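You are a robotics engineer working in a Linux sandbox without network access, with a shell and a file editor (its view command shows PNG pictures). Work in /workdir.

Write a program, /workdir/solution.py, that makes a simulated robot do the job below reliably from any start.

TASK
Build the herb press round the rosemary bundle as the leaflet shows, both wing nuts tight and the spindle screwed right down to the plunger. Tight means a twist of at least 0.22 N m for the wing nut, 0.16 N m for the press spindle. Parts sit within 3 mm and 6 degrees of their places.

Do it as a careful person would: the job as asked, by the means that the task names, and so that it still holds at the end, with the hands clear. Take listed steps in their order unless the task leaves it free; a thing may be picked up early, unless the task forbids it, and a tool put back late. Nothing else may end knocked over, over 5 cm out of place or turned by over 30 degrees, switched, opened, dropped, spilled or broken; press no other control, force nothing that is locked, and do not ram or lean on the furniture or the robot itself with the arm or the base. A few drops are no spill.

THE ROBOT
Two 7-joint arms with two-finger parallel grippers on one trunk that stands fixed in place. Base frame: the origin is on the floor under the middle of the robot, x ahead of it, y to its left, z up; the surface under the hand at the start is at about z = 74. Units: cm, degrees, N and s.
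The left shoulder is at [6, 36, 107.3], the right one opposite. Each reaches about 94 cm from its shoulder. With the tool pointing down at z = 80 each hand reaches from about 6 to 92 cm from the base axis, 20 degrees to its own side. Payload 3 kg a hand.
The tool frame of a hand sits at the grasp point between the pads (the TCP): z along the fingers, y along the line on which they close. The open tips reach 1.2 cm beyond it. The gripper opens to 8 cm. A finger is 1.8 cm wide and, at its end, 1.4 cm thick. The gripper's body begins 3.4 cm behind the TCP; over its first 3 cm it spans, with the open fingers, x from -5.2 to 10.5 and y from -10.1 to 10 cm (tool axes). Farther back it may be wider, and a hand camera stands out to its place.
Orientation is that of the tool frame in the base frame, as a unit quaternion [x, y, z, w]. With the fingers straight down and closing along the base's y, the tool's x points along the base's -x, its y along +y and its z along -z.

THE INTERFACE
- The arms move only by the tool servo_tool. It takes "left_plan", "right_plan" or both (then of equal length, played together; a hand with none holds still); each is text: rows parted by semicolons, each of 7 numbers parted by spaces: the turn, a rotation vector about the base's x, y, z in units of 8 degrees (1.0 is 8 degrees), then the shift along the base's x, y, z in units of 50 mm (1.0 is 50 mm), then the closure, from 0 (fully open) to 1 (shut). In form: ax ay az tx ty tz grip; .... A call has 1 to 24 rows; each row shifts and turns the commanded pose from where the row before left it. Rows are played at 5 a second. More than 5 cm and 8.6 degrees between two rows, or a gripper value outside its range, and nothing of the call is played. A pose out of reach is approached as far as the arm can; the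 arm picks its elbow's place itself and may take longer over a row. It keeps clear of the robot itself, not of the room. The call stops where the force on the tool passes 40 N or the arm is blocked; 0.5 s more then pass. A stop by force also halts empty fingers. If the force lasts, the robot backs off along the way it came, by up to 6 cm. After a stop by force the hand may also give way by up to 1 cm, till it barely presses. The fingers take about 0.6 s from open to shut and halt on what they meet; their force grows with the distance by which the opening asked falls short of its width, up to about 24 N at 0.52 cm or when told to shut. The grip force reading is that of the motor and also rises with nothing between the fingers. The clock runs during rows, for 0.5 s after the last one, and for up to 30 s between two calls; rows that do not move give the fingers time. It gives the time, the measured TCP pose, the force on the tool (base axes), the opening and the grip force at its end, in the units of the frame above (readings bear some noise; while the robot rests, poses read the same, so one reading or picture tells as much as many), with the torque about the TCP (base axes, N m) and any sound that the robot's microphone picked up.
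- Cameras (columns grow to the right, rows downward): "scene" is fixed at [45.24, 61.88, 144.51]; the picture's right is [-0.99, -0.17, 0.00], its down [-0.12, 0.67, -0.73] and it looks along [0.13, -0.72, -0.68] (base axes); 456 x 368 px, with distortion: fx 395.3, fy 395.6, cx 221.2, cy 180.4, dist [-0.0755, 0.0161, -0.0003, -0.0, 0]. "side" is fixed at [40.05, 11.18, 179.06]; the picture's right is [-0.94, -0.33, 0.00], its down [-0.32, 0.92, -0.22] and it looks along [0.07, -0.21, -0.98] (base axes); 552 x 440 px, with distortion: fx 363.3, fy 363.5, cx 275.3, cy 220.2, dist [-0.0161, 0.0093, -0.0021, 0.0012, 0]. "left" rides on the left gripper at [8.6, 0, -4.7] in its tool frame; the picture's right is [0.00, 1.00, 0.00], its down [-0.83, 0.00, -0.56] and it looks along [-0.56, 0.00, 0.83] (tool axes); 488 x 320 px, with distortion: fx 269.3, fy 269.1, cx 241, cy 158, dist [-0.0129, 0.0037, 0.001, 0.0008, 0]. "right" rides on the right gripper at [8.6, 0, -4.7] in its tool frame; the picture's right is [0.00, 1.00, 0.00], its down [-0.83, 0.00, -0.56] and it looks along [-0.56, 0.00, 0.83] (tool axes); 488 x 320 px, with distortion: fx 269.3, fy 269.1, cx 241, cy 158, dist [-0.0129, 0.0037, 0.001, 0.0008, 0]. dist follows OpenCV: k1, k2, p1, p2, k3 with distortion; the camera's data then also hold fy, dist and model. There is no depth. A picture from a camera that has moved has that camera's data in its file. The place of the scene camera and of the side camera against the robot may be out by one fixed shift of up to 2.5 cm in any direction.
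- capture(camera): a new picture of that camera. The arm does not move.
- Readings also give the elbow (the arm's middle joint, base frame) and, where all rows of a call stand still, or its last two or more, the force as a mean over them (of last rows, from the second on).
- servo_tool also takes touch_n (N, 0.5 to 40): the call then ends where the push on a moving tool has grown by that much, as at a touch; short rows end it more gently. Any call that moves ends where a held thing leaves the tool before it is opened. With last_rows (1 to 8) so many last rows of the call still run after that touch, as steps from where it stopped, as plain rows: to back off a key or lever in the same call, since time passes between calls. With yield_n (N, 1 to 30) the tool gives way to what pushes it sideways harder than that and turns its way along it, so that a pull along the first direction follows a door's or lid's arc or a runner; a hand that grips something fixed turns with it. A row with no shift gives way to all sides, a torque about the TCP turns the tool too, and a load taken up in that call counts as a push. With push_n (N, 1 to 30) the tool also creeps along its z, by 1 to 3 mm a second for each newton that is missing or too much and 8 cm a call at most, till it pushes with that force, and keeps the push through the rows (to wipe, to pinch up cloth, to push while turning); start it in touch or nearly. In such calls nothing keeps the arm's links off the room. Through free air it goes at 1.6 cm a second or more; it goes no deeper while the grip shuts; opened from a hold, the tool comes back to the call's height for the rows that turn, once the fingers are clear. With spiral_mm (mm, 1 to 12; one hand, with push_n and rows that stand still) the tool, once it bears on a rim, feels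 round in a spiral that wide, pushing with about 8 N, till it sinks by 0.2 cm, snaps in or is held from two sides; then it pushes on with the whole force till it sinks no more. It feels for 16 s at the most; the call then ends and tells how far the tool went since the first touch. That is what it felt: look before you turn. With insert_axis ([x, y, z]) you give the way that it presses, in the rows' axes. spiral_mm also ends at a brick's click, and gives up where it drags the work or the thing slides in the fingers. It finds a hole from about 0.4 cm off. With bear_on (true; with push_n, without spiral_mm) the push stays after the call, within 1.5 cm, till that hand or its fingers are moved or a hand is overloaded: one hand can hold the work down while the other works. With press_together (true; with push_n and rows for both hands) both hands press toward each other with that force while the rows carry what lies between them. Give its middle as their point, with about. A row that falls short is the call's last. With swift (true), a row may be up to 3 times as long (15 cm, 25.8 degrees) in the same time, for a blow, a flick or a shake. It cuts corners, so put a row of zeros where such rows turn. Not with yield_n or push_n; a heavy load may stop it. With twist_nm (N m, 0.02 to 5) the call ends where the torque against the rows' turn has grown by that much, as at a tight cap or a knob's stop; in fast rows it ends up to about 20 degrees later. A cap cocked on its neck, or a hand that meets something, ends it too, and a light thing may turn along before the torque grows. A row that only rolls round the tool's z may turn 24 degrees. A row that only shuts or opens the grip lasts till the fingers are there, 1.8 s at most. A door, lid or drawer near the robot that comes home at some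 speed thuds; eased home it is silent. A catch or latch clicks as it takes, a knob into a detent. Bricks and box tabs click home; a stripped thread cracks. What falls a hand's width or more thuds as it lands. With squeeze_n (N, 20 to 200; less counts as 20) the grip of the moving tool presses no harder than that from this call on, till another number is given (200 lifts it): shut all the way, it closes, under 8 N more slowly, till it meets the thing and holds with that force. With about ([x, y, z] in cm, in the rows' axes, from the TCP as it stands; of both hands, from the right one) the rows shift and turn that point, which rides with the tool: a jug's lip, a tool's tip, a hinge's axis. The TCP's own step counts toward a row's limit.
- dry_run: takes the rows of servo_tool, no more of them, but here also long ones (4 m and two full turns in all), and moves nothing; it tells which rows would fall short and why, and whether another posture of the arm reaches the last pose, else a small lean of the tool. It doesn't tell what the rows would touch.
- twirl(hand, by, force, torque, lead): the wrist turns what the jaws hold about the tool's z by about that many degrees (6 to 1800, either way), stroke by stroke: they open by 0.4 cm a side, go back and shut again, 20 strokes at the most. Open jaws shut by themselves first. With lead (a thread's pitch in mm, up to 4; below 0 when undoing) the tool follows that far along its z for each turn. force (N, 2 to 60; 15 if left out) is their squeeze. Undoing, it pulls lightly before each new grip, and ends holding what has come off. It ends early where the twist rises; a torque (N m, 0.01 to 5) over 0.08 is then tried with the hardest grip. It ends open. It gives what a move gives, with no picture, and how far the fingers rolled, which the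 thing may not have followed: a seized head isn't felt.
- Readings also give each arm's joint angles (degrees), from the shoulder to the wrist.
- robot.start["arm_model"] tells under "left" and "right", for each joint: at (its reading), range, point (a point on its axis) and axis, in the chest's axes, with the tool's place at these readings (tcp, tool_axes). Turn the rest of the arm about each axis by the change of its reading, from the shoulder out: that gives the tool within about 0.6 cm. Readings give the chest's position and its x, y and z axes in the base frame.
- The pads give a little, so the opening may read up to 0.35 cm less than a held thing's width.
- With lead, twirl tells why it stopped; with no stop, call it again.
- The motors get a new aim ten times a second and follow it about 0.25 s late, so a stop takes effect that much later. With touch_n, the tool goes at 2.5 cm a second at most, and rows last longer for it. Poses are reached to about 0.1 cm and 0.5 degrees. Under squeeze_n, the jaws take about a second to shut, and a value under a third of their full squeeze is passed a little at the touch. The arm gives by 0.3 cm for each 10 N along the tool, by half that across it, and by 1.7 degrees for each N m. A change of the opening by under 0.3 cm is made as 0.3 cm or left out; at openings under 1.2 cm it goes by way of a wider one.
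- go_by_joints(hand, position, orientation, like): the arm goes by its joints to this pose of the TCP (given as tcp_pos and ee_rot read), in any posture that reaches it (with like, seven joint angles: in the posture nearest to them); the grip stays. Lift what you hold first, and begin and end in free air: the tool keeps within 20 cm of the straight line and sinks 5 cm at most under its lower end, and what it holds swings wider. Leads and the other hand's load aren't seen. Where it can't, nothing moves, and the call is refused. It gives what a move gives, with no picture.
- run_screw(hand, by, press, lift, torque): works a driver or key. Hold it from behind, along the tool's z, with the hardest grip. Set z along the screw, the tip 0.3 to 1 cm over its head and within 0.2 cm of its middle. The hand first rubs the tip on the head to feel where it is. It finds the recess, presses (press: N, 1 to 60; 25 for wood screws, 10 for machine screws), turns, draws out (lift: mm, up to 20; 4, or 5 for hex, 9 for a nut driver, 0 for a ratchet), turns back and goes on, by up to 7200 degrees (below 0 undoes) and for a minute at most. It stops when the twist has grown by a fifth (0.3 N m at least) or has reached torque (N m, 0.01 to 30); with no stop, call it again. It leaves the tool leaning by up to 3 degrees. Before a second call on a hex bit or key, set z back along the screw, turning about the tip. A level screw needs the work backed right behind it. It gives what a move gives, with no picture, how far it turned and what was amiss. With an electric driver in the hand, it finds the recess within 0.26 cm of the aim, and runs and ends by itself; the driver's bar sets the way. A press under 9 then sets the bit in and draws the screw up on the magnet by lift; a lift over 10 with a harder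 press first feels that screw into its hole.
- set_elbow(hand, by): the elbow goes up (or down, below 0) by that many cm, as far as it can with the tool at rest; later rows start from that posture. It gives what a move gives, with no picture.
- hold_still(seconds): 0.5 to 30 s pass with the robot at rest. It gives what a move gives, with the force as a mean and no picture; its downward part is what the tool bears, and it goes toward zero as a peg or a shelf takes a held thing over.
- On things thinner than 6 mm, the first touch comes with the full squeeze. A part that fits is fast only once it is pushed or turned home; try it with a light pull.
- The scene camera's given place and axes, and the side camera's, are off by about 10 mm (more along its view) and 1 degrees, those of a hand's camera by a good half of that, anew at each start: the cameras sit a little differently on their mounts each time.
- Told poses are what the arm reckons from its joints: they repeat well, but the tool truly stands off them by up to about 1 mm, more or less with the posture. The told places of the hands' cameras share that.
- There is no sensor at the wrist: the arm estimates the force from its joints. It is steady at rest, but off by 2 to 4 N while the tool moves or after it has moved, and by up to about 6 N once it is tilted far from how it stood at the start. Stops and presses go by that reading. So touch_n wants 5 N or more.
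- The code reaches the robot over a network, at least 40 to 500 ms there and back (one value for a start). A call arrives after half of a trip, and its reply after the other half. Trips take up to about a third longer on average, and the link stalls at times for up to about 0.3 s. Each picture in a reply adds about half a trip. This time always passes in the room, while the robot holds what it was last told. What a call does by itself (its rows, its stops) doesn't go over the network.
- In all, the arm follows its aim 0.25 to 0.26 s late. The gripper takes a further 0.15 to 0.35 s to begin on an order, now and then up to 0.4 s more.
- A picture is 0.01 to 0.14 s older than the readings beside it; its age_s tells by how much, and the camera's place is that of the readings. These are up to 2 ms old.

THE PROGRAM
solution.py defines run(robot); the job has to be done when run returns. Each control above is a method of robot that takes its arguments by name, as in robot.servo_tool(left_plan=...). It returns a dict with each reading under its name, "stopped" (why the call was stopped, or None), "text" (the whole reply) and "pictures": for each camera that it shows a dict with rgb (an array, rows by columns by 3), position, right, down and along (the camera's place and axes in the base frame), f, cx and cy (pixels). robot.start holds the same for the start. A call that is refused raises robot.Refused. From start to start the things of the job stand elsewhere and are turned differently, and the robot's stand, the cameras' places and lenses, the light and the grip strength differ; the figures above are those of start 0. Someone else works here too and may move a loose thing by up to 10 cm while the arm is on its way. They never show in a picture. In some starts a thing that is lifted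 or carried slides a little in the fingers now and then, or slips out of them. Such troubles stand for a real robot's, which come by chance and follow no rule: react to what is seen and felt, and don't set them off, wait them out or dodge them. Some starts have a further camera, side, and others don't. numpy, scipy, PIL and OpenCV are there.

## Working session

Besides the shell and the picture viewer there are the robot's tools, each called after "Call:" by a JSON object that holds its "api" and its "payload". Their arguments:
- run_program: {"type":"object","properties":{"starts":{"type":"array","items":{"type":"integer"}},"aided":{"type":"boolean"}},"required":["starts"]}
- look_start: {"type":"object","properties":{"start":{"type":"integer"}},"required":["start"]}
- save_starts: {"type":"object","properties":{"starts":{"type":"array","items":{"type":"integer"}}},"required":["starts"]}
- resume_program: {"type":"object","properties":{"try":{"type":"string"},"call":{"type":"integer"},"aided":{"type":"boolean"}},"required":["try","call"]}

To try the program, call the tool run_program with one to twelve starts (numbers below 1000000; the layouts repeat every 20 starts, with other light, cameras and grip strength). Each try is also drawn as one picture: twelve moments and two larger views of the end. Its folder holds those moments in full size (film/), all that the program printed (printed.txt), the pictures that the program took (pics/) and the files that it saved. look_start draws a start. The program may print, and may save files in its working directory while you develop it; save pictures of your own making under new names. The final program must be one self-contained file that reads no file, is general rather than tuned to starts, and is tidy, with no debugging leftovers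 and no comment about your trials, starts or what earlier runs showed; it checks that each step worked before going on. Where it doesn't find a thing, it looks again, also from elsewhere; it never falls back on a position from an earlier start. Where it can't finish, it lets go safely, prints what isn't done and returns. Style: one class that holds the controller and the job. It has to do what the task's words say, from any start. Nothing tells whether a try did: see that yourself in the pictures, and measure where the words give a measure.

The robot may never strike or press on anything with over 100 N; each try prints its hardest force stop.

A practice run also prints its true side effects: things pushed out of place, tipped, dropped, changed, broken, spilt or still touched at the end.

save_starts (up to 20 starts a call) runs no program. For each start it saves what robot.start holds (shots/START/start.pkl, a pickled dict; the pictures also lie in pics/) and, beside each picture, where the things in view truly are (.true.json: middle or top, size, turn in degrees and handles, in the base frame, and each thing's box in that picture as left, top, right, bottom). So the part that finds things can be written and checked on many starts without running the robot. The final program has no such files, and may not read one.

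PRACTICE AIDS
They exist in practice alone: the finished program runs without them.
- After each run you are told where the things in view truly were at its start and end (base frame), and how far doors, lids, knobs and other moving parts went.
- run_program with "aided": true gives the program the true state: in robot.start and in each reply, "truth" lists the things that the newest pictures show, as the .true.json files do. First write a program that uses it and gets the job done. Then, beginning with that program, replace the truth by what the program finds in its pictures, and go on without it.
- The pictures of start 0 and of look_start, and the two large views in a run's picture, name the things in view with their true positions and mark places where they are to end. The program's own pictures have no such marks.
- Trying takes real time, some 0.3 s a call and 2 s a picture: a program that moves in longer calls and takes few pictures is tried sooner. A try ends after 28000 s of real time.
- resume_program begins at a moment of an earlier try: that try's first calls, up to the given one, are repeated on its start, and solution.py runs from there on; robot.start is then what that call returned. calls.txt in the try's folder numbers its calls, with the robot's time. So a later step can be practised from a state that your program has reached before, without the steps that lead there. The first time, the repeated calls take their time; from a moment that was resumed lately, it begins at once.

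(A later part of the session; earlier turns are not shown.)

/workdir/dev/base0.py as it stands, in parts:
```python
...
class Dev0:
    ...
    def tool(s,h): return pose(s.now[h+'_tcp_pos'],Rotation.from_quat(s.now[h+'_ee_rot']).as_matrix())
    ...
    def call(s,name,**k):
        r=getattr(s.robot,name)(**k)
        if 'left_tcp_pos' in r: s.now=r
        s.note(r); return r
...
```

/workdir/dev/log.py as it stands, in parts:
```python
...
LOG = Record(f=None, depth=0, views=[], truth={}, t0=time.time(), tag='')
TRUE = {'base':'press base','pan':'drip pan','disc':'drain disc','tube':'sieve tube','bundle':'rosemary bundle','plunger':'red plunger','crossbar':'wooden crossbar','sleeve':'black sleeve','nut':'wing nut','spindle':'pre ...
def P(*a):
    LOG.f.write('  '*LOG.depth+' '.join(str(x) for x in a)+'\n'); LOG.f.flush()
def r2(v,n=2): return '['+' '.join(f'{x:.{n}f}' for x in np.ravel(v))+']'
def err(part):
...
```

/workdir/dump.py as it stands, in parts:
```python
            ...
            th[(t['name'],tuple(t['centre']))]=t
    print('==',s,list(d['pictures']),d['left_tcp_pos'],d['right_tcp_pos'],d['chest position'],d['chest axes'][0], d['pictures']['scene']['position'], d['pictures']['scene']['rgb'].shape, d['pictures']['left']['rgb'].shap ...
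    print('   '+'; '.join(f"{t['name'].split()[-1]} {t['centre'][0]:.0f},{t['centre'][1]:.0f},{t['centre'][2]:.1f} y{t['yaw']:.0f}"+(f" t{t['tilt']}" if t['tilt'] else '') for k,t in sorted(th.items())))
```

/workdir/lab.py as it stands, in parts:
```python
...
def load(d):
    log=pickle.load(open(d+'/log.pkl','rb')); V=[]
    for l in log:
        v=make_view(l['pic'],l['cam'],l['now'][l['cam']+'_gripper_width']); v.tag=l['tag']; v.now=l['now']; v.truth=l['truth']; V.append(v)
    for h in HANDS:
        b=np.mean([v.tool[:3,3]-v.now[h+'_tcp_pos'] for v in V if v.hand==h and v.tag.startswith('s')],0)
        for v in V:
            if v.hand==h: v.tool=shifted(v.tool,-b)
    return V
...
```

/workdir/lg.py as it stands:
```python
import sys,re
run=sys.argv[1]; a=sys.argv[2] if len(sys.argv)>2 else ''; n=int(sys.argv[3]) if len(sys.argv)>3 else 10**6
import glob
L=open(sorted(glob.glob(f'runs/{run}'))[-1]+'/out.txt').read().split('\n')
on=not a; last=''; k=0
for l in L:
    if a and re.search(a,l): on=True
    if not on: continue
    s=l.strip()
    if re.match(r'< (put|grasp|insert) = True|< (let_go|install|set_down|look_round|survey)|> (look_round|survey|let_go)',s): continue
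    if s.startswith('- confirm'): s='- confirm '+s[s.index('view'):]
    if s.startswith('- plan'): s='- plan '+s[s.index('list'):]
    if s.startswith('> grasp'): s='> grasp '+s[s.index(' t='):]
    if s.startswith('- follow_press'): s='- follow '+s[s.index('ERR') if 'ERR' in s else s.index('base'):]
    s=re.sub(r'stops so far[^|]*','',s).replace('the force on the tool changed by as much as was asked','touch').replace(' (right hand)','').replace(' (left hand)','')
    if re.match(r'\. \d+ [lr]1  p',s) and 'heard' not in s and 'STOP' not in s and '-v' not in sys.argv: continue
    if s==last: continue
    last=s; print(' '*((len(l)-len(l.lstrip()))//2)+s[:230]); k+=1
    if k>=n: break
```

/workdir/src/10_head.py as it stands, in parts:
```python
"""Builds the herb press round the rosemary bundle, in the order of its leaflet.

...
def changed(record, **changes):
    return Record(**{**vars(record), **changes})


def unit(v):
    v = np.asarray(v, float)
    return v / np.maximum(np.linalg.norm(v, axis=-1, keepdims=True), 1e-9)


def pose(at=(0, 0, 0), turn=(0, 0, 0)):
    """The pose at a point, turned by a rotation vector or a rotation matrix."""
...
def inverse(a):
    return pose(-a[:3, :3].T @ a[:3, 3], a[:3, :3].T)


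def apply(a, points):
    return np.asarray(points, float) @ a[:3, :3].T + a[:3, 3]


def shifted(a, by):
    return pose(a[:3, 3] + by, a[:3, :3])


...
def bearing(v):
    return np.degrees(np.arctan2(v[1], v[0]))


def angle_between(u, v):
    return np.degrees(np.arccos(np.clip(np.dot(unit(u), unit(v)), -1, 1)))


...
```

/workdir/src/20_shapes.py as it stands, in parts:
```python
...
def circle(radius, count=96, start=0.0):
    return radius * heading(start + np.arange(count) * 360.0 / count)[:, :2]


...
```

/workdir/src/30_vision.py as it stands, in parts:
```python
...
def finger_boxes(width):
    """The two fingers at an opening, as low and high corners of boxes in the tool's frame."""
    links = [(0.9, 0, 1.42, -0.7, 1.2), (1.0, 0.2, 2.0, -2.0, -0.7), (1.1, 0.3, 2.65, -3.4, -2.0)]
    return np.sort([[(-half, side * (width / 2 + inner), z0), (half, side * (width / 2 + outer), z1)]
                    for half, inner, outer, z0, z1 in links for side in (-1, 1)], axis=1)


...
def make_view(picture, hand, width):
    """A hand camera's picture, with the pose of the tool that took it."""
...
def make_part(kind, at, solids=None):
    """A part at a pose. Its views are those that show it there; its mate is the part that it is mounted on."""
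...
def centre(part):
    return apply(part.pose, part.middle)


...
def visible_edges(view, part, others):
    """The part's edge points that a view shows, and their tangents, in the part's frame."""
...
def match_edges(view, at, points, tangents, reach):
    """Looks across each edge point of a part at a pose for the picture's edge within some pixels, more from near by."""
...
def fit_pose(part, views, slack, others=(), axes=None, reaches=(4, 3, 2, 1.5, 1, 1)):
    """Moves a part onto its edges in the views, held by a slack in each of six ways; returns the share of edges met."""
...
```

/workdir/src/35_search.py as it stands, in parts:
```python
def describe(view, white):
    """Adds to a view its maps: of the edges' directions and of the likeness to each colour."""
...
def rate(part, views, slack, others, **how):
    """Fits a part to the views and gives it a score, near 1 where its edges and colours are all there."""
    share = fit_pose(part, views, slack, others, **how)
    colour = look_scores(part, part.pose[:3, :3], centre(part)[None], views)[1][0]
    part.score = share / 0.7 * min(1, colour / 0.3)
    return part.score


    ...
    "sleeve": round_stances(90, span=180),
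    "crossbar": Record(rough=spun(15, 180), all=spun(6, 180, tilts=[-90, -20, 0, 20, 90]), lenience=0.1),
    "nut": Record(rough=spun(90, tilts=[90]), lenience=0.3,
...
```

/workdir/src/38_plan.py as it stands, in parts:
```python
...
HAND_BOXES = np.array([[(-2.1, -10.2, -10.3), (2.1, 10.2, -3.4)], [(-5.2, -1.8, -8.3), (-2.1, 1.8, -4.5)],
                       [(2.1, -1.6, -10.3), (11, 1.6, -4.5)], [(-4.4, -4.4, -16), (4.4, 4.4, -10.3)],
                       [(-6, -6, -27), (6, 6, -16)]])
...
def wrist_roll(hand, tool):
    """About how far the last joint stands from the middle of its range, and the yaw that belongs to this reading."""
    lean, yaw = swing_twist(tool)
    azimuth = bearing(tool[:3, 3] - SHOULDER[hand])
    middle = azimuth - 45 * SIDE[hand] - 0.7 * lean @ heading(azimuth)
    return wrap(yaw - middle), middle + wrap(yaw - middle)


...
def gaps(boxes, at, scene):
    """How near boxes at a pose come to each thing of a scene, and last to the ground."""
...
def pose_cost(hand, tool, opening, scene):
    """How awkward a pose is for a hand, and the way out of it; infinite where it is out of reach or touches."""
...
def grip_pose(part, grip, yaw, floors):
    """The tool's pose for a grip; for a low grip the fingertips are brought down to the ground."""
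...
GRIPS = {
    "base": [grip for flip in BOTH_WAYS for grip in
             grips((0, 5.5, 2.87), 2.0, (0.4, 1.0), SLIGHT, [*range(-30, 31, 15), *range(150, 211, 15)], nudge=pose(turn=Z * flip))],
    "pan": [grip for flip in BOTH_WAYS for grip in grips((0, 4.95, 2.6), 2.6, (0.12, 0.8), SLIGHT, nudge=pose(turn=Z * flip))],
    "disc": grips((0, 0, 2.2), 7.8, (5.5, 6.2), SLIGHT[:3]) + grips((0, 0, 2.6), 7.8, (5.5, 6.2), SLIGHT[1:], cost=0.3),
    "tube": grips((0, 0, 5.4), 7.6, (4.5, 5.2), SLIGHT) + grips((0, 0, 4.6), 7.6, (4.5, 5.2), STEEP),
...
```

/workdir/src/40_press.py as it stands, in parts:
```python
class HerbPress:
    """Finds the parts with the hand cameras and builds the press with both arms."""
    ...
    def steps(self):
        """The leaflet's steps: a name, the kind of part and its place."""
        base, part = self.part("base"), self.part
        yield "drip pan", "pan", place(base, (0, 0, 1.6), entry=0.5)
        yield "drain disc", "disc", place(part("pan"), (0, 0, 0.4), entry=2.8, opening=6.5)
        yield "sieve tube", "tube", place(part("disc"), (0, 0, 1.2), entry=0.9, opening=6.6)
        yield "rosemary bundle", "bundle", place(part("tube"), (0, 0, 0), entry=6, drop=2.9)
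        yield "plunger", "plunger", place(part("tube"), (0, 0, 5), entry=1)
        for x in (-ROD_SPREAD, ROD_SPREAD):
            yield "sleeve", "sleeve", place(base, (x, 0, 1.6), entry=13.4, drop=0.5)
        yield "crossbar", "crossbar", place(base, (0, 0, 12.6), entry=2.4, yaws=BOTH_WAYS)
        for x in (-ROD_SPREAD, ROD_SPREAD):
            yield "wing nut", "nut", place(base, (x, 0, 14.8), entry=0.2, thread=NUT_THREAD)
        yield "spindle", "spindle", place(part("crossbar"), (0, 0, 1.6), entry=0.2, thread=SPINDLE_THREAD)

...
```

```bash
cd /workdir
cat > lab2.py <<'EOF'
import pickle,glob,sys,os,time
for f in sorted(glob.glob('/workdir/src/*.py')): exec(compile(open(f).read(),f,'exec'))
TRUE = {'base':'press base','pan':'drip pan','disc':'drain disc','tube':'sieve tube','bundle':'rosemary bundle','plunger':'red plunger','crossbar':'wooden crossbar','sleeve':'black sleeve','nut':'wing nut','spindle':'press spindle'}
np.set_printoptions(precision=2,suppress=True,linewidth=200)
def r2(v,n=2): return '['+' '.join(f'{x:.{n}f}' for x in np.ravel(v))+']'
class Log:
    def __init__(s,run):
        s.dir=sorted(glob.glob(f'/workdir/runs/{run}'))[-1]
        s.d=pickle.load(open(s.dir+'/log.pkl','rb')); s.raw=s.d['views']; s.cache={}
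    def view(s,k):
        if k not in s.cache:
            l=s.raw[k]; pic=dict(l['pic']); pic['rgb']=cv2.imdecode(pic['rgb'],1)
            v=make_view(pic,l['hand'],l['width']); v.rgb=pic['rgb']
            v.tool=shifted(v.tool,-s.d['bias'][v.hand]); v.eye=v.tool@s.d['mounts'][v.hand]; describe(v,s.d['white'][v.hand]); v.no=k
            s.cache[k]=v
        return s.cache[k]
    def parts(s,k):
        out=[make_part(kind,p.copy()) for kind,p,m in s.raw[k]['parts']]
        for p,(_,_,m) in zip(out,s.raw[k]['parts']): p.score=1.0; p.mate=out[0] if m else None
        return out
    def truth(s,k,kind,near):
        l=[t for t in s.raw[k]['truth'] or [] if t['name']==TRUE[kind]]
        return min(l,key=lambda t:np.linalg.norm(np.subtract(t['centre'],near))) if l else None
    def press(s,k):
        class R: start={'left_tcp_pos':[45,48,104],'right_tcp_pos':[45,-48,104],'left_ee_rot':[0,1,0,0],'right_ee_rot':[0,1,0,0]}
        p=HerbPress(R()); p.parts=s.parts(k); p.leaflet=s.d['leaflet']; p.mounts=s.d['mounts']; p.in_reach=lambda *a:True; p.working=s.raw[k]['hand']
        return p
def draw(v,parts,sc=2,crop=None,pad=10,size=None,others=None):
    im=cv2.resize((255*(v.rgb[:,:,::-1]/255.)**0.75).astype(np.uint8),None,fx=sc,fy=sc,interpolation=cv2.INTER_CUBIC); U=[]
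    for p in parts:
        e=visible_edges(v,p,parts if others is None else others)
        if not len(e[0]): continue
        m=match_edges(v,p.pose,*e,1)
        if crop is None or p is crop: U.append(m.pixels)
        for u,o,w in zip(m.pixels,m.offset,m.met):
            cv2.circle(im,tuple(np.round(((u+.5)*sc-.5)*4).astype(int)),4,(0,255,0) if w>0.3 else (0,0,255),-1,cv2.LINE_AA,2)
    if crop is not None and U:
        U=np.vstack(U); c=(U.min(0)+U.max(0))/2; r=(U.max(0)-U.min(0)).max()/2+pad
        im=cv2.getRectSubPix(im,(int(2*r*sc),)*2,tuple(c*sc))
    if size: im=cv2.resize(im,(size,size),interpolation=cv2.INTER_AREA)
    return im[::-1,::-1].copy()
def tile(ims,cols,name):
    h,w=max(i.shape[0] for i in ims),max(i.shape[1] for i in ims)
    ims=[np.pad(i,((0,h-i.shape[0]),(0,w-i.shape[1]),(0,0))) for i in ims]
    while len(ims)%cols: ims.append(np.zeros_like(ims[0]))
    cv2.imwrite(f'/workdir/v/{name}.png',np.vstack([np.hstack(ims[i:i+cols]) for i in range(0,len(ims),cols)]))
def label(im,t): return cv2.putText(im,str(t),(4,16),0,0.55,(0,255,255),1,cv2.LINE_AA)
EOF
cat > t8.py <<'EOF'
from lab2 import *
for run in sys.argv[1:]:
    L=Log(run); print(run)
    for k,l in enumerate(L.raw):
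        if l['held']:
            kind,held=l['held']; v=L.view(k); p=make_part(kind,v.tool@held); t=L.truth(k,kind,centre(p))
            if t: print(k,kind,'w',l['width'],'true centre in tool',r2(apply(inverse(v.tool),t['centre'])),'prior',r2(apply(held,p.middle)),'ttilt',t['tilt'],'lean',round(angle_between(v.tool[:3,2],-Z),1),'t',l['t'])
EOF
python t8.py 016_start0 016_start2 016_start5
```

```text
016_start0
21 pan w 0.36 true centre in tool [0.08 4.86 1.08] prior [-0.00 4.95 1.00] ttilt 1 lean 0.1 t 111.6
22 pan w 0.36 true centre in tool [0.07 4.94 1.04] prior [-0.05 4.96 1.08] ttilt 0 lean 0.6 t 116.7
25 disc w 5.87 true centre in tool [0.10 0.02 1.18] prior [0.00 0.00 1.15] ttilt 0 lean 0.2 t 137.5
26 disc w 5.87 true centre in tool [0.06 0.01 1.19] prior [-0.05 -0.00 1.14] ttilt 1 lean 0.7 t 141.8
29 tube w 4.94 true centre in tool [0.10 -0.01 2.32] prior [0.00 0.00 2.40] ttilt 0 lean 0.1 t 163.9
30 tube w 4.94 true centre in tool [0.07 -0.05 2.36] prior [0.02 0.01 2.31] ttilt 0 lean 0.2 t 169.1
36 bundle w 4.01 true centre in tool [0.04 0.03 2.10] prior [0.00 -0.00 2.10] ttilt 0 lean 0.3 t 200.7
37 bundle w 4.01 true centre in tool [0.02 -0.01 2.16] prior [-0.11 -0.01 1.83] ttilt 5 lean 5.0 t 205.9
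40 plunger w 1.71 true centre in tool [-0.02 -0.02 1.49] prior [-0.00 -0.00 1.40] ttilt 0 lean 0.0 t 229.0
41 plunger w 1.71 true centre in tool [-0.07 -0.01 1.51] prior [-0.08 0.00 1.35] ttilt 4 lean 3.6 t 233.8
44 sleeve w 1.84 true centre in tool [-0.02 0.01 5.03] prior [0.00 0.01 5.10] ttilt 0 lean 0.4 t 266.7
45 sleeve w 1.75 true centre in tool [0.15 -0.02 3.34] prior [-0.04 0.02 5.17] ttilt 0 lean 0.3 t 271.3
48 sleeve w 1.88 true centre in tool [0.11 -0.06 2.03] prior [0.01 0.00 5.10] ttilt 0 lean 0.2 t 289.2
49 sleeve w 1.88 true centre in tool [0.13 -0.06 2.01] prior [-0.01 -0.00 4.98] ttilt 3 lean 2.9 t 292.9
52 sleeve w 1.69 true centre in tool [-0.20 -0.00 6.53] prior [0.00 0.01 5.10] ttilt 2 lean 0.1 t 332.5
53 sleeve w 1.69 true centre in tool [-0.24 -0.02 6.47] prior [-0.14 0.00 5.45] ttilt 3 lean 4.3 t 336.5
54 sleeve w 1.67 true centre in tool [-0.04 -0.09 6.09] prior [-0.17 0.00 5.61] ttilt 1 lean 5.2 t 370.0
57 crossbar w 3.19 true centre in tool [0.01 -0.05 0.37] prior [-0.00 -0.00 0.50] ttilt 0 lean 0.3 t 396.8
016_start2
17 pan w 0.28 true centre in tool [-0.03 -4.85 0.94] prior [0.00 -4.95 1.00] ttilt 0 lean 0.3 t 86.1
18 pan w 0.28 true centre in tool [-0.01 -4.83 1.03] prior [-0.11 -4.95 1.06] ttilt 0 lean 0.1 t 91.3
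21 disc w 5.89 true centre in tool [0.10 -0.03 1.00] prior [-0.00 -0.00 1.15] ttilt 0 lean 0.3 t 113.4
22 disc w 5.89 true centre in tool [0.08 -0.01 1.04] prior [-0.02 -0.00 1.11] ttilt 2 lean 1.7 t 116.1
25 disc w 5.88 true centre in tool [0.14 0.01 1.04] prior [-0.00 -0.00 1.15] ttilt 0 lean 0.2 t 135.2
26 disc w 5.88 true centre in tool [0.07 0.02 1.05] prior [0.03 0.00 1.11] ttilt 1 lean 0.7 t 137.6
29 disc w 5.9 true centre in tool [0.09 -0.03 1.11] prior [0.00 -0.00 1.15] ttilt 0 lean 0.2 t 156.1
30 disc w 5.9 true centre in tool [0.08 0.03 1.10] prior [0.02 -0.01 1.10] ttilt 1 lean 0.8 t 160.6
33 tube w 4.94 true centre in tool [0.09 0.03 2.38] prior [-0.00 -0.00 2.40] ttilt 0 lean 0.1 t 184.7
34 tube w 4.94 true centre in tool [0.13 -0.01 2.34] prior [-0.00 0.01 2.47] ttilt 0 lean 0.3 t 188.3
40 bundle w 3.98 true centre in tool [0.08 -0.06 2.14] prior [0.00 -0.00 2.10] ttilt 0 lean 0.1 t 223.3
41 bundle w 3.98 true centre in tool [0.06 0.05 2.14] prior [-0.15 0.03 2.10] ttilt 3 lean 3.0 t 227.7
44 plunger w 1.67 true centre in tool [0.06 0.02 1.36] prior [0.00 -0.00 1.40] ttilt 0 lean 0.1 t 253.7
45 plunger w 1.67 true centre in tool [0.05 0.05 1.42] prior [-0.16 0.01 1.43] ttilt 2 lean 1.7 t 256.9
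48 sleeve w 1.72 true centre in tool [-0.03 0.00 5.08] prior [0.00 0.00 5.10] ttilt 0 lean 0.2 t 294.9
49 sleeve w 1.72 true centre in tool [-0.04 -0.02 4.99] prior [-0.07 0.04 5.08] ttilt 0 lean 0.2 t 297.9
52 sleeve w 1.82 true centre in tool [0.03 0.03 5.01] prior [0.01 0.00 5.10] ttilt 0 lean 0.1 t 318.1
53 sleeve w 1.82 true centre in tool [-0.01 0.00 4.97] prior [-0.11 -0.00 5.18] ttilt 1 lean 0.6 t 323.6
56 sleeve w 1.72 true centre in tool [-0.07 -0.03 5.09] prior [0.00 0.00 5.10] ttilt 0 lean 0.3 t 352.9
57 sleeve w 1.72 true centre in tool [0.04 -0.09 5.03] prior [-0.15 0.00 5.20] ttilt 1 lean 0.5 t 357.1
60 crossbar w 3.18 true centre in tool [-0.06 0.03 0.50] prior [-0.00 -0.00 0.50] ttilt 0 lean 0.1 t 397.8
61 crossbar w 3.18 true centre in tool [-0.08 -0.01 0.59] prior [0.05 -0.00 0.44] ttilt 1 lean 0.7 t 402.7
64 nut w 3.35 true centre in tool [0.18 -0.22 0.61] prior [0.07 -0.06 0.49] ttilt 90 lean 2.1 t 428.0
65 nut w 1.5 true centre in tool [-0.83 0.00 0.79] prior [0.22 -0.27 0.50] ttilt 106 lean 2.5 t 432.9
016_start5
17 pan w 0.32 true centre in tool [0.01 -4.91 0.94] prior [0.00 -4.95 1.00] ttilt 1 lean 0.1 t 85.4
18 pan w 0.32 true centre in tool [-0.01 -4.84 0.96] prior [-0.11 -4.96 1.02] ttilt 1 lean 0.4 t 90.2
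21 disc w 5.94 true centre in tool [0.13 0.04 1.14] prior [-0.00 -0.00 1.15] ttilt 0 lean 0.1 t 111.5
22 disc w 5.94 true centre in tool [0.08 -0.01 1.18] prior [0.02 0.00 1.18] ttilt 1 lean 0.7 t 116.4
25 tube w 4.97 true centre in tool [0.09 0.05 2.33] prior [0.00 0.00 2.40] ttilt 0 lean 0.1 t 139.2
26 tube w 4.97 true centre in tool [0.04 0.04 2.37] prior [-0.06 0.01 2.43] ttilt 0 lean 0.2 t 142.6
32 bundle w 4.0 true centre in tool [0.08 -0.01 2.14] prior [0.00 -0.00 2.10] ttilt 0 lean 0.2 t 175.5
33 bundle w 4.0 true centre in tool [0.05 0.01 2.10] prior [-0.26 0.01 2.11] ttilt 3 lean 2.9 t 178.8
36 plunger w 1.76 true centre in tool [0.09 0.06 2.41] prior [0.00 0.00 1.40] ttilt 0 lean 0.1 t 201.7
37 plunger w 1.62 true centre in tool [0.02 0.00 2.41] prior [-0.15 0.01 2.47] ttilt 0 lean 0.4 t 204.9
40 sleeve w 1.73 true centre in tool [-0.04 -0.00 5.11] prior [0.01 0.00 5.10] ttilt 0 lean 0.4 t 236.4
41 sleeve w 1.73 true centre in tool [0.01 -0.01 5.06] prior [-0.08 -0.01 5.19] ttilt 0 lean 0.3 t 238.7
44 sleeve w 1.76 true centre in tool [0.16 -0.03 4.95] prior [0.01 0.00 5.10] ttilt 0 lean 0.3 t 256.8
45 sleeve w 1.76 true centre in tool [0.12 0.03 4.96] prior [-0.02 -0.02 5.10] ttilt 0 lean 0.5 t 261.0
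48 sleeve w 1.84 true centre in tool [0.00 0.03 5.07] prior [0.00 0.01 5.10] ttilt 0 lean 0.1 t 292.5
49 sleeve w 1.84 true centre in tool [0.03 0.07 5.09] prior [-0.06 0.03 5.12] ttilt 0 lean 0.3 t 296.9
52 crossbar w 3.17 true centre in tool [-0.03 -0.05 0.56] prior [-0.00 0.00 0.50] ttilt 0 lean 0.1 t 325.2
53 crossbar w 3.17 true centre in tool [-0.14 -0.03 0.89] prior [-0.03 0.00 0.50] ttilt 0 lean 0.4 t 329.0
54 crossbar w 3.17 true centre in tool [-0.05 -0.01 0.94] prior [-0.20 -0.01 0.57] ttilt 0 lean 2.6 t 343.7
55 crossbar w 3.17 true centre in tool [-0.14 -0.02 0.82] prior [-0.23 -0.03 0.56] ttilt 1 lean 5.0 t 371.5
56 crossbar w 3.17 true centre in tool [-0.10 0.01 0.86] prior [-0.14 -0.03 0.44] ttilt 0 lean 7.0 t 387.9
57 crossbar w 3.17 true centre in tool [-0.18 -0.02 0.81] prior [-0.10 -0.04 0.40] ttilt 0 lean 8.8 t 418.3
60 crossbar w 3.2 true centre in tool [-0.02 -0.04 0.46] prior [0.00 -0.00 0.50] ttilt 0 lean 0.2 t 436.3
61 crossbar w 3.2 true centre in tool [-0.01 -0.02 0.53] prior [0.07 -0.00 0.46] ttilt 0 lean 0.1 t 439.7
62 crossbar w 3.17 true centre in tool [0.00 0.03 1.00] prior [0.03 -0.01 0.49] ttilt 0 lean 0.3 t 455.7
69 nut w 3.64 true centre in tool [-0.19 -0.12 0.42] prior [-0.11 -0.04 0.44] ttilt 91 lean 0.3 t 512.0
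```

```bash
cd /workdir && grep -h "spiral" runs/016_start2/out.txt runs/016_start0/out.txt | cut -c150-600; grep -n "^21[56] \|^25[34] " runs/016_start0/calls.txt runs/016_start2/calls.txt | cut -c1-300; cat > t9.py <<'EOF'
from lab2 import *
L=Log('016_start5'); P=L.press(68)
nut=[p for p in P.parts if p.kind=='nut'][0]; print(nut.pose)
scene,floors=P.scene(),P.floors()
for g in GRIPS['nut'][:3]:
    for yaw in g.yaws:
        tool=grip_pose(nut,g,yaw,floors)
        print(g.lean,yaw,r2(tool[:3,3]),r2(tool[:3,2]),wrist_roll('right',tool)[0],pose_cost('right',tool,g.opening,scene))
        print('   ',gaps(HAND_BOXES,tool,scene),gaps(finger_boxes(g.opening),tool,scene))
print([p.kind for p in P.parts])
EOF
python t9.py
```

```text
the right tool went since the first touch: [0.0, -0.04, -0.01] | stopped in row 3 (right hand): it sank and bears again, or is held from two sides; the commanded pose is now the measured one
 the right tool went since the first touch: [-0.24, 0.01, 0.0] | stops so far: 1, the hardest at 40 N | stopped in row 3 (right hand): the force on the tool passed its limit at 40 N (the readings are from after the stop); the commanded pose is now the measured one
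 right tool went since the first touch: [0.18, 0.0, -7.95] | stops so far: 1, the hardest at 40 N
runs/016_start0/calls.txt:215:215 301.0 s servo_tool
runs/016_start0/calls.txt:216:216 317.4 s servo_tool
runs/016_start0/calls.txt:253:253 390.9 s servo_tool
runs/016_start0/calls.txt:254:254 393.5 s servo_tool
runs/016_start2/calls.txt:215:215 302.5 s servo_tool
runs/016_start2/calls.txt:216:216 304.3 s servo_tool
runs/016_start2/calls.txt:253:253 368.2 s servo_tool
runs/016_start2/calls.txt:254:254 379.8 s servo_tool
[[ -0.21   0.08  -0.97  55.85]
 [ -0.89   0.41   0.22 -39.64]
 [  0.41   0.91  -0.02  75.49]
 [  0.     0.     0.     1.  ]]
0 0 [54.34 -39.30 75.46] [0.97 -0.22 0.02] -64.00798293700878 inf
    [  3.     3.     0.     3.     3.     3.     3.     3.     3.     3.     3.     3.     2.78   3.     3.   -10.52] [ 3.    3.    0.    3.    3.    3.    3.    3.    3.    3.    3.    3.    0.12  2.3   3.   -0.5 ]
0 180 [54.34 -39.30 75.46] [0.97 -0.22 0.02] 115.99201706299124 inf
    [ 3.    3.    0.    3.    3.    3.    3.    3.    3.    3.    3.    3.    2.78  3.    3.   -5.01] [ 3.    3.    0.    3.    3.    3.    3.    3.    3.    3.    3.    3.    0.12  2.3   3.   -0.5 ]
90 0 [54.39 -39.31 76.05] [0.02 -0.00 -1.00] -54.12140140587057 inf
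    [3.   3.   1.14 3.   3.   3.   3.   3.   3.   3.   3.   3.   3.   2.91 3.   4.61] [3.   3.   0.   3.   3.   3.   3.   3.   3.   3.   3.   3.   0.92 2.73 3.   0.03]
90 180 [54.39 -39.31 73.65] [-0.02 0.00 1.00] 145.61290900753772 inf
    [  3.     3.     3.     3.     3.     3.     3.     3.     3.     3.     3.     3.     3.     3.     3.   -28.26] [ 3.    3.    0.    3.    3.    3.    3.    3.    3.    3.    3.    3.    0.92  2.77  3.   -4.57]
-90 0 [54.39 -39.31 73.65] [-0.02 0.00 1.00] -34.38709099246222 inf
    [  3.     3.     3.     3.     3.     3.     3.     3.     3.     3.     3.     3.     3.     3.     3.   -28.26] [ 3.    3.    0.    3.    3.    3.    3.    3.    3.    3.    3.    3.    0.92  2.77  3.   -4.57]
-90 180 [54.39 -39.31 76.05] [0.02 -0.00 -1.00] 125.87859859412947 inf
    [3.   3.   1.14 3.   3.   3.   3.   3.   3.   3.   3.   3.   3.   2.91 3.   4.61] [3.   3.   0.   3.   3.   3.   3.   3.   3.   3.   3.   3.   0.92 2.73 3.   0.03]
['base', 'left board', 'right board', 'pan', 'disc', 'bundle', 'plunger', 'tube', 'sleeve', 'sleeve', 'crossbar', 'spindle', 'nut', 'nut']
```

```bash
cd /workdir && cat t7.py; cat > t10.py <<'EOF'
from lab2 import *
for run in ['016_start0','016_start2','016_start5']:
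    L=Log(run); V=[L.view(k) for k in range(16)]; parts=L.parts(16); b=parts[2]
    print(run,bearing(b.pose[:,0]),[round(fit_pose(make_part('x',b.pose@pose(turn=Z*f),b.solids[1:2]),V,(0.2,0.2,0.1,1,1,2),reaches=(2,1.5,1)),2) for f in (0,180)])
EOF
python t10.py
```

```text
from lab import *
cal=pickle.load(open('v/cal.pkl','rb'))
def prep(d):
    V=load(d); M=cal[d][1]; T=truths(V); S=[v for v in V if v.tag.startswith('s')]
    for v in V: v.eye=v.tool@M[v.hand]
    for h in HANDS:
        w=table_white([v for v in S if v.hand==h])
        for v in V:
            if v.hand==h: describe(v,w)
    return V,S,T
if __name__=='__main__':
  ims=[]
  for d in ('runs/015_start32','runs/015_start43','runs/014_start46'):
    V,S,T=prep(d); R=[v for v in V if v.hand=='right' and 'ring' not in v.tag]
    for k,n in (('spindle','press spindle'),('nut','wing nut')):
        c=np.array(T[n][0]['centre']); fl=[make_part('right board',pose([*b['centre'][:2],74],Z*b['yaw'])) for b in T['parts board'] if b['size'][2]>2]
        p=search(k,R,(c[:2]-.1,c[:2]+.1),STANCES[k],fl,1)[0]; print(d,k,p.score,centre(p)-c,T[n][0]['yaw'],T[n][0]['tilt'],angle_between(p.pose[:3,2],Z),np.degrees(np.arcsin(p.pose[2,0])))
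        see=sorted([v for v in R if len(visible_edges(v,p,[])[0])>40],key=lambda v:np.linalg.norm(v.eye[:3,3]-c))
        ims+=[draw(v,[p],crop=p,size=300,sc=6,pad=5) for v in (see[:3]+see[-3:])]
  mosaic(ims,6,1,'v/a.png',['']*len(ims))
016_start0 94.19982320703599 [np.float64(0.09), np.float64(0.75)]
016_start2 81.07869367783495 [np.float64(0.1), np.float64(0.74)]
016_start5 93.41390757552648 [np.float64(0.08), np.float64(0.75)]
```

```bash
cd /workdir && cat > t11.py <<'EOF'
from lab2 import *
def measure(part,view,held):
    tool=view.tool; at=tool@held
    down=unit(-Z+tool[:3,1]*tool[2,1])
    snug=(0.05,0.05,0.12,0.2,0.3,1.5)
    trials=[changed(part,pose=shifted(at,down*s)) for s in np.arange(-0.5,2.1,0.25)]
    sc=[rate(t,[view],snug,(),axes=tool,reaches=(2,1.5,1)) for t in trials]
    best=trials[int(np.argmax(sc))]
    free=changed(best); rate(free,[view],(0.25,0.05,0.25,1.5,6,1.5),(),axes=tool)
    return best,free,sc
for run in sys.argv[1:]:
    L=Log(run); print(run); last=-5
    for k,l in enumerate(L.raw):
        if l['held']:
            kind,held=l['held']; v=L.view(k)
            if k!=last+1: base=held
            last=k
            p=make_part(kind,v.tool@base); t=L.truth(k,kind,centre(p)); t0=time.time()
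            best,free,sc=measure(p,v,base); tc=apply(inverse(v.tool),t['centre']); e=lambda q:r2(apply(inverse(v.tool),centre(q))-tc)
            print(k,kind,'prior',e(p),'best',e(best),'%.2f'%best.score,'free',e(free),'%.2f'%free.score,'sw %.1f'%angle_between(free.pose[:3,2],p.pose[:3,2]),r2(np.array(sc)*100,0))
EOF
python t11.py 016_start0 016_start2 016_start5
```

```text
016_start0
21 pan prior [-0.08 0.09 -0.08] best [-0.13 0.09 -0.02] 1.12 free [-0.13 0.10 0.01] 1.13 sw 0.4 [40 80 112 61 44 33 34 29 27 23 23]
22 pan prior [-0.07 0.01 -0.04] best [-0.10 0.01 0.01] 1.12 free [-0.11 0.02 0.04] 1.14 sw 0.4 [48 83 112 68 50 48 50 44 51 42 37]
25 disc prior [-0.10 -0.02 -0.03] best [-0.13 -0.02 -0.06] 0.99 free [-0.15 -0.02 -0.04] 1.01 sw 0.8 [51 67 99 75 39 41 37 39 26 37 43]
26 disc prior [-0.06 -0.01 -0.04] best [-0.09 -0.02 -0.03] 0.92 free [-0.13 -0.03 -0.00] 0.95 sw 1.6 [58 70 92 83 41 40 42 40 32 37 47]
29 tube prior [-0.10 0.01 0.08] best [-0.11 0.01 0.03] 1.05 free [-0.07 0.02 -0.03] 1.05 sw 0.4 [61 86 105 79 61 62 53 44 43 45 39]
30 tube prior [-0.07 0.05 0.04] best [-0.07 0.05 -0.01] 1.10 free [-0.04 0.05 -0.06] 1.09 sw 0.4 [70 85 110 85 73 76 73 61 63 70 64]
36 bundle prior [-0.04 -0.03 -0.00] best [-0.09 -0.04 -0.53] 0.86 free [-0.16 -0.05 -0.46] 0.90 sw 0.7 [86 61 68 52 43 46 40 41 41 40 39]
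37 bundle prior [-0.02 0.01 -0.06] best [-0.05 0.01 -0.61] 0.78 free [-0.13 0.01 -0.54] 0.83 sw 0.9 [78 54 69 59 48 57 53 62 61 59 52]
40 plunger prior [0.02 0.02 -0.09] best [-0.07 0.02 -0.07] 1.10 free [-0.05 0.02 -0.14] 1.18 sw 3.6 [77 98 110 62 58 59 35 24 23 16 21]
41 plunger prior [0.07 0.01 -0.11] best [-0.02 0.01 -0.08] 1.14 free [-0.04 0.01 -0.11] 1.20 sw 2.2 [82 98 114 69 69 70 50 59 62 49 54]
44 sleeve prior [0.03 -0.01 0.07] best [0.04 0.01 -0.10] 1.38 free [0.00 0.01 -0.04] 1.36 sw 0.6 [135 138 137 130 114 109 104 96 95 96 96]
45 sleeve prior [-0.15 0.03 1.76] best [-0.13 0.04 1.25] 1.21 free [-0.14 0.04 0.82] 1.34 sw 3.2 [121 116 112 107 101 99 100 98 96 95 96]
48 sleeve prior [-0.11 0.06 3.07] best [-0.11 0.06 2.51] 0.97 free [-0.08 0.06 2.45] 1.03 sw 1.4 [97 89 81 78 73 71 70 68 70 68 70]
49 sleeve prior [-0.12 0.06 3.09] best [-0.09 0.05 2.58] 0.98 free [-0.08 0.05 2.61] 0.97 sw 0.5 [98 91 81 77 74 71 69 67 67 69 68]
52 sleeve prior [0.20 0.01 -1.43] best [0.15 0.01 -0.12] 1.23 free [-0.00 0.01 0.04] 1.31 sw 1.4 [122 119 115 113 113 103 112 123 118 115 110]
53 sleeve prior [0.24 0.03 -1.37] best [0.14 0.02 -1.82] 1.24 free [-0.01 0.02 -1.68] 1.29 sw 1.2 [124 119 110 110 107 105 109 123 114 108 102]
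54 sleeve prior [0.04 0.10 -0.99] best [-0.00 0.09 -1.45] 1.24 free [-0.06 0.09 -1.32] 1.28 sw 3.2 [124 121 118 112 110 113 111 113 114 114 111]
57 crossbar prior [-0.01 0.05 0.13] best [0.01 0.06 0.09] 0.69 free [0.03 0.05 0.07] 0.69 sw 0.5 [25 24 69 33 26 21 23 14 14 12 11]
016_start2
17 pan prior [0.03 -0.10 0.06] best [-0.07 -0.09 0.10] 1.13 free [-0.08 -0.09 0.11] 1.13 sw 0.2 [52 88 113 57 42 28 32 23 20 16 16]
18 pan prior [0.01 -0.12 -0.03] best [-0.09 -0.11 0.02] 1.21 free [-0.10 -0.12 0.03] 1.21 sw 0.2 [52 86 121 59 50 37 40 39 46 41 30]
21 disc prior [-0.10 0.03 0.15] best [-0.12 0.02 0.12] 0.89 free [-0.12 0.03 0.10] 0.95 sw 1.6 [52 75 89 75 40 43 42 37 25 32 42]
22 disc prior [-0.08 0.01 0.11] best [-0.10 0.00 0.08] 0.87 free [-0.07 0.01 0.02] 0.95 sw 0.8 [51 87 87 73 40 46 49 40 30 33 46]
25 disc prior [-0.14 -0.01 0.11] best [-0.11 -0.01 0.06] 0.93 free [-0.11 -0.01 0.06] 0.94 sw 0.9 [45 60 93 81 40 43 43 38 31 30 43]
26 disc prior [-0.07 -0.02 0.10] best [-0.04 -0.02 0.07] 0.93 free [-0.04 -0.02 0.06] 0.96 sw 1.0 [49 63 93 84 43 42 45 43 34 34 47]
29 disc prior [-0.09 0.03 0.04] best [-0.07 0.03 -0.00] 0.91 free [-0.06 0.02 -0.00] 0.92 sw 0.6 [42 63 91 78 41 38 41 37 30 29 42]
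30 disc prior [-0.08 -0.03 0.05] best [-0.06 -0.03 0.02] 0.93 free [-0.04 -0.03 -0.01] 0.95 sw 0.4 [47 64 93 87 45 40 41 36 32 27 41]
33 tube prior [-0.09 -0.03 0.02] best [-0.08 -0.02 0.07] 1.20 free [-0.09 -0.03 0.09] 1.20 sw 0.2 [60 96 120 99 70 47 44 45 45 46 43]
34 tube prior [-0.13 0.01 0.06] best [-0.13 0.01 0.12] 1.08 free [-0.14 0.00 0.15] 1.09 sw 0.3 [54 84 108 88 58 51 52 48 55 65 61]
40 bundle prior [-0.08 0.06 -0.04] best [-0.07 0.06 -0.49] 0.76 free [0.03 0.07 -0.61] 0.78 sw 1.4 [76 64 71 61 44 37 42 38 40 39 43]
41 bundle prior [-0.06 -0.05 -0.04] best [-0.03 -0.05 -0.50] 0.79 free [0.02 -0.05 -0.57] 0.79 sw 0.7 [79 71 78 72 50 46 60 61 60 61 59]
44 plunger prior [-0.06 -0.03 0.04] best [-0.16 -0.02 0.05] 1.14 free [-0.22 -0.02 0.07] 1.23 sw 1.5 [85 105 114 48 54 51 32 17 14 7 10]
45 plunger prior [-0.05 -0.05 -0.02] best [-0.14 -0.05 -0.02] 1.14 free [-0.20 -0.05 0.01] 1.22 sw 1.2 [85 104 114 53 69 70 50 65 61 53 55]
48 sleeve prior [0.03 0.00 0.02] best [-0.01 0.04 -0.01] 1.29 free [-0.04 0.04 -0.01] 1.31 sw 0.2 [129 125 129 111 102 104 101 91 91 92 90]
49 sleeve prior [0.05 0.02 0.11] best [-0.02 0.05 0.11] 1.29 free [-0.13 0.04 0.20] 1.34 sw 0.8 [126 124 129 114 102 106 99 93 90 92 88]
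52 sleeve prior [-0.02 -0.03 0.09] best [-0.06 -0.04 0.09] 1.31 free [-0.15 -0.04 0.18] 1.33 sw 0.7 [124 127 131 112 106 105 98 93 91 90 89]
53 sleeve prior [0.02 -0.00 0.13] best [-0.03 -0.01 0.13] 1.19 free [-0.11 -0.01 0.19] 1.23 sw 0.5 [118 119 119 100 94 101 98 93 94 92 91]
56 sleeve prior [0.08 0.04 0.01] best [0.01 0.03 0.04] 1.31 free [-0.09 0.03 0.14] 1.33 sw 0.3 [128 128 131 115 108 105 100 93 91 91 90]
57 sleeve prior [-0.04 0.10 0.07] best [-0.03 0.09 -0.46] 1.30 free [-0.12 0.09 -0.35] 1.38 sw 1.8 [130 129 129 114 109 106 100 96 91 90 88]
60 crossbar prior [0.06 -0.03 0.00] best [0.07 -0.03 -0.02] 0.82 free [0.11 -0.03 -0.05] 0.84 sw 0.6 [28 30 82 31 35 24 16 15 11 10 11]
61 crossbar prior [0.08 0.01 -0.09] best [0.05 0.01 -0.09] 1.01 free [-0.02 0.01 -0.04] 1.27 sw 0.5 [46 56 101 33 28 18 14 11 9 7 9]
64 nut prior [-0.11 0.16 -0.11] best [-0.14 0.08 0.17] 0.58 free [-0.19 0.04 0.22] 0.83 sw 5.2 [20 26 38 58 55 35 32 16 18 12 18]
65 nut prior [0.90 -0.06 -0.29] best [0.90 -0.06 -0.29] 0.25 free [0.80 -0.08 -0.23] 0.23 sw 1.1 [10 16 25 21 21 20 17 24 22 21 19]
016_start5
17 pan prior [-0.01 -0.04 0.06] best [-0.12 -0.05 0.08] 1.12 free [-0.12 -0.05 0.08] 1.12 sw 0.3 [69 82 112 58 40 28 25 21 20 16 12]
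18 pan prior [0.01 -0.11 0.04] best [-0.11 -0.12 0.12] 1.06 free [-0.10 -0.11 0.07] 1.17 sw 1.6 [60 85 106 86 47 32 36 40 36 32 25]
21 disc prior [-0.13 -0.04 0.01] best [-0.11 -0.04 0.03] 0.98 free [-0.12 -0.04 0.04] 1.00 sw 0.9 [46 56 98 85 44 31 33 42 33 22 39]
22 disc prior [-0.08 0.01 -0.03] best [-0.04 0.01 -0.02] 0.87 free [-0.06 0.00 0.01] 0.88 sw 0.9 [47 56 87 87 50 35 34 40 33 26 30]
25 tube prior [-0.09 -0.05 0.07] best [-0.13 -0.04 0.09] 1.13 free [-0.15 -0.04 0.10] 1.13 sw 0.2 [65 92 113 85 54 47 43 37 40 41 39]
26 tube prior [-0.04 -0.04 0.03] best [-0.07 -0.03 0.04] 1.15 free [-0.09 -0.03 0.06] 1.15 sw 0.2 [58 96 115 83 57 53 51 55 61 66 62]
32 bundle prior [-0.08 0.01 -0.04] best [-0.12 0.03 -0.04] 0.76 free [-0.34 0.03 -0.03] 0.85 sw 3.1 [76 54 76 48 40 34 36 34 32 34 35]
33 bundle prior [-0.05 -0.01 -0.00] best [-0.08 0.00 -0.50] 0.80 free [-0.15 0.01 -0.43] 0.81 sw 0.3 [80 55 77 45 51 46 47 44 53 55 54]
36 plunger prior [-0.09 -0.06 -1.01] best [-0.16 -0.05 -0.01] 1.08 free [-0.23 -0.05 0.04] 1.11 sw 0.5 [20 25 44 48 74 102 108 89 54 55 45]
37 plunger prior [-0.02 0.00 -1.01] best [-0.08 0.02 -0.01] 1.15 free [-0.12 0.01 0.01] 1.16 sw 0.7 [19 42 61 69 80 112 115 112 57 58 46]
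40 sleeve prior [0.05 0.00 -0.01] best [0.01 -0.01 0.02] 1.27 free [-0.05 -0.01 0.09] 1.30 sw 0.1 [119 123 127 125 107 103 101 94 92 92 91]
41 sleeve prior [-0.01 0.01 0.04] best [-0.04 -0.00 0.06] 1.26 free [-0.07 -0.00 0.10] 1.28 sw 0.3 [120 123 126 124 108 104 99 96 93 93 93]
44 sleeve prior [-0.15 0.03 0.15] best [-0.16 0.00 0.13] 1.31 free [-0.18 0.00 0.15] 1.33 sw 0.3 [118 123 131 115 107 104 97 95 94 94 91]
45 sleeve prior [-0.11 -0.03 0.14] best [-0.12 -0.05 0.11] 1.31 free [-0.22 -0.05 0.19] 1.33 sw 0.9 [116 123 131 113 106 108 102 95 91 89 89]
48 sleeve prior [0.00 -0.03 0.03] best [-0.03 -0.00 0.02] 1.31 free [-0.07 -0.01 0.05] 1.31 sw 0.3 [123 125 131 119 107 105 100 94 90 89 91]
49 sleeve prior [-0.03 -0.06 0.01] best [-0.06 -0.04 0.02] 1.28 free [-0.12 -0.04 0.07] 1.29 sw 0.3 [123 125 128 115 108 107 101 95 94 89 86]
52 crossbar prior [0.03 0.05 -0.06] best [-0.00 0.05 -0.06] 1.24 free [-0.00 0.05 -0.06] 1.24 sw 0.2 [64 73 124 74 54 23 26 21 15 15 16]
53 crossbar prior [0.14 0.03 -0.39] best [0.11 0.02 -0.01] 1.19 free [0.02 0.02 0.04] 1.23 sw 0.4 [46 37 64 118 119 56 44 35 28 25 25]
54 crossbar prior [0.05 0.01 -0.44] best [-0.04 -0.01 0.01] 1.02 free [-0.05 0.00 -0.04] 1.18 sw 2.2 [42 37 61 99 102 74 71 40 28 28 24]
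55 crossbar prior [0.14 0.02 -0.32] best [0.06 0.02 0.13] 0.87 free [0.09 0.02 0.01] 1.18 sw 4.0 [45 42 55 82 87 74 67 43 37 30 27]
56 crossbar prior [0.10 -0.01 -0.36] best [0.02 -0.03 0.13] 0.78 free [0.03 -0.01 -0.04] 1.16 sw 5.9 [36 37 53 61 78 61 69 55 47 32 31]
57 crossbar prior [0.18 0.02 -0.31] best [0.09 0.01 0.17] 0.69 free [0.04 0.01 -0.02] 1.09 sw 8.5 [20 29 55 56 69 45 55 44 41 31 24]
60 crossbar prior [0.02 0.04 0.04] best [0.07 0.04 0.00] 1.14 free [0.09 0.04 -0.01] 1.16 sw 0.1 [60 79 114 65 52 34 26 28 19 18 17]
61 crossbar prior [0.01 0.02 -0.03] best [0.04 0.01 -0.05] 1.18 free [-0.01 0.01 -0.01] 1.20 sw 0.6 [69 80 118 70 52 32 26 27 22 22 20]
62 crossbar prior [-0.00 -0.03 -0.50] best [0.04 -0.04 -0.06] 1.18 free [0.07 -0.03 -0.08] 1.19 sw 0.3 [40 49 67 78 118 65 49 33 29 30 25]
69 nut prior [0.08 0.08 0.02] best [0.11 -0.00 -0.06] 1.07 free [0.21 -0.01 -0.12] 1.06 sw 2.0 [50 105 107 37 26 18 28 23 18 11 11]
```

```bash
cd /workdir && cat > t12.py <<'EOF'
from lab2 import *
ims=[]
for run,k,dz in (('016_start0',36,0),('016_start0',37,0),('016_start2',40,0),('016_start0',52,1.43),('016_start0',53,1.43),('016_start0',44,0)):
    L=Log(run); k0=k if L.raw[k-1]['held'] is None else k-1
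    kind,held=L.raw[k0]['held']; v=L.view(k); p=make_part(kind,shifted(v.tool@held,-Z*dz))
    ims.append(draw(v,[p],sc=2)[:,200:780])
tile(ims,3,'a')
EOF
python t12.py
```

```text
(no output)
```

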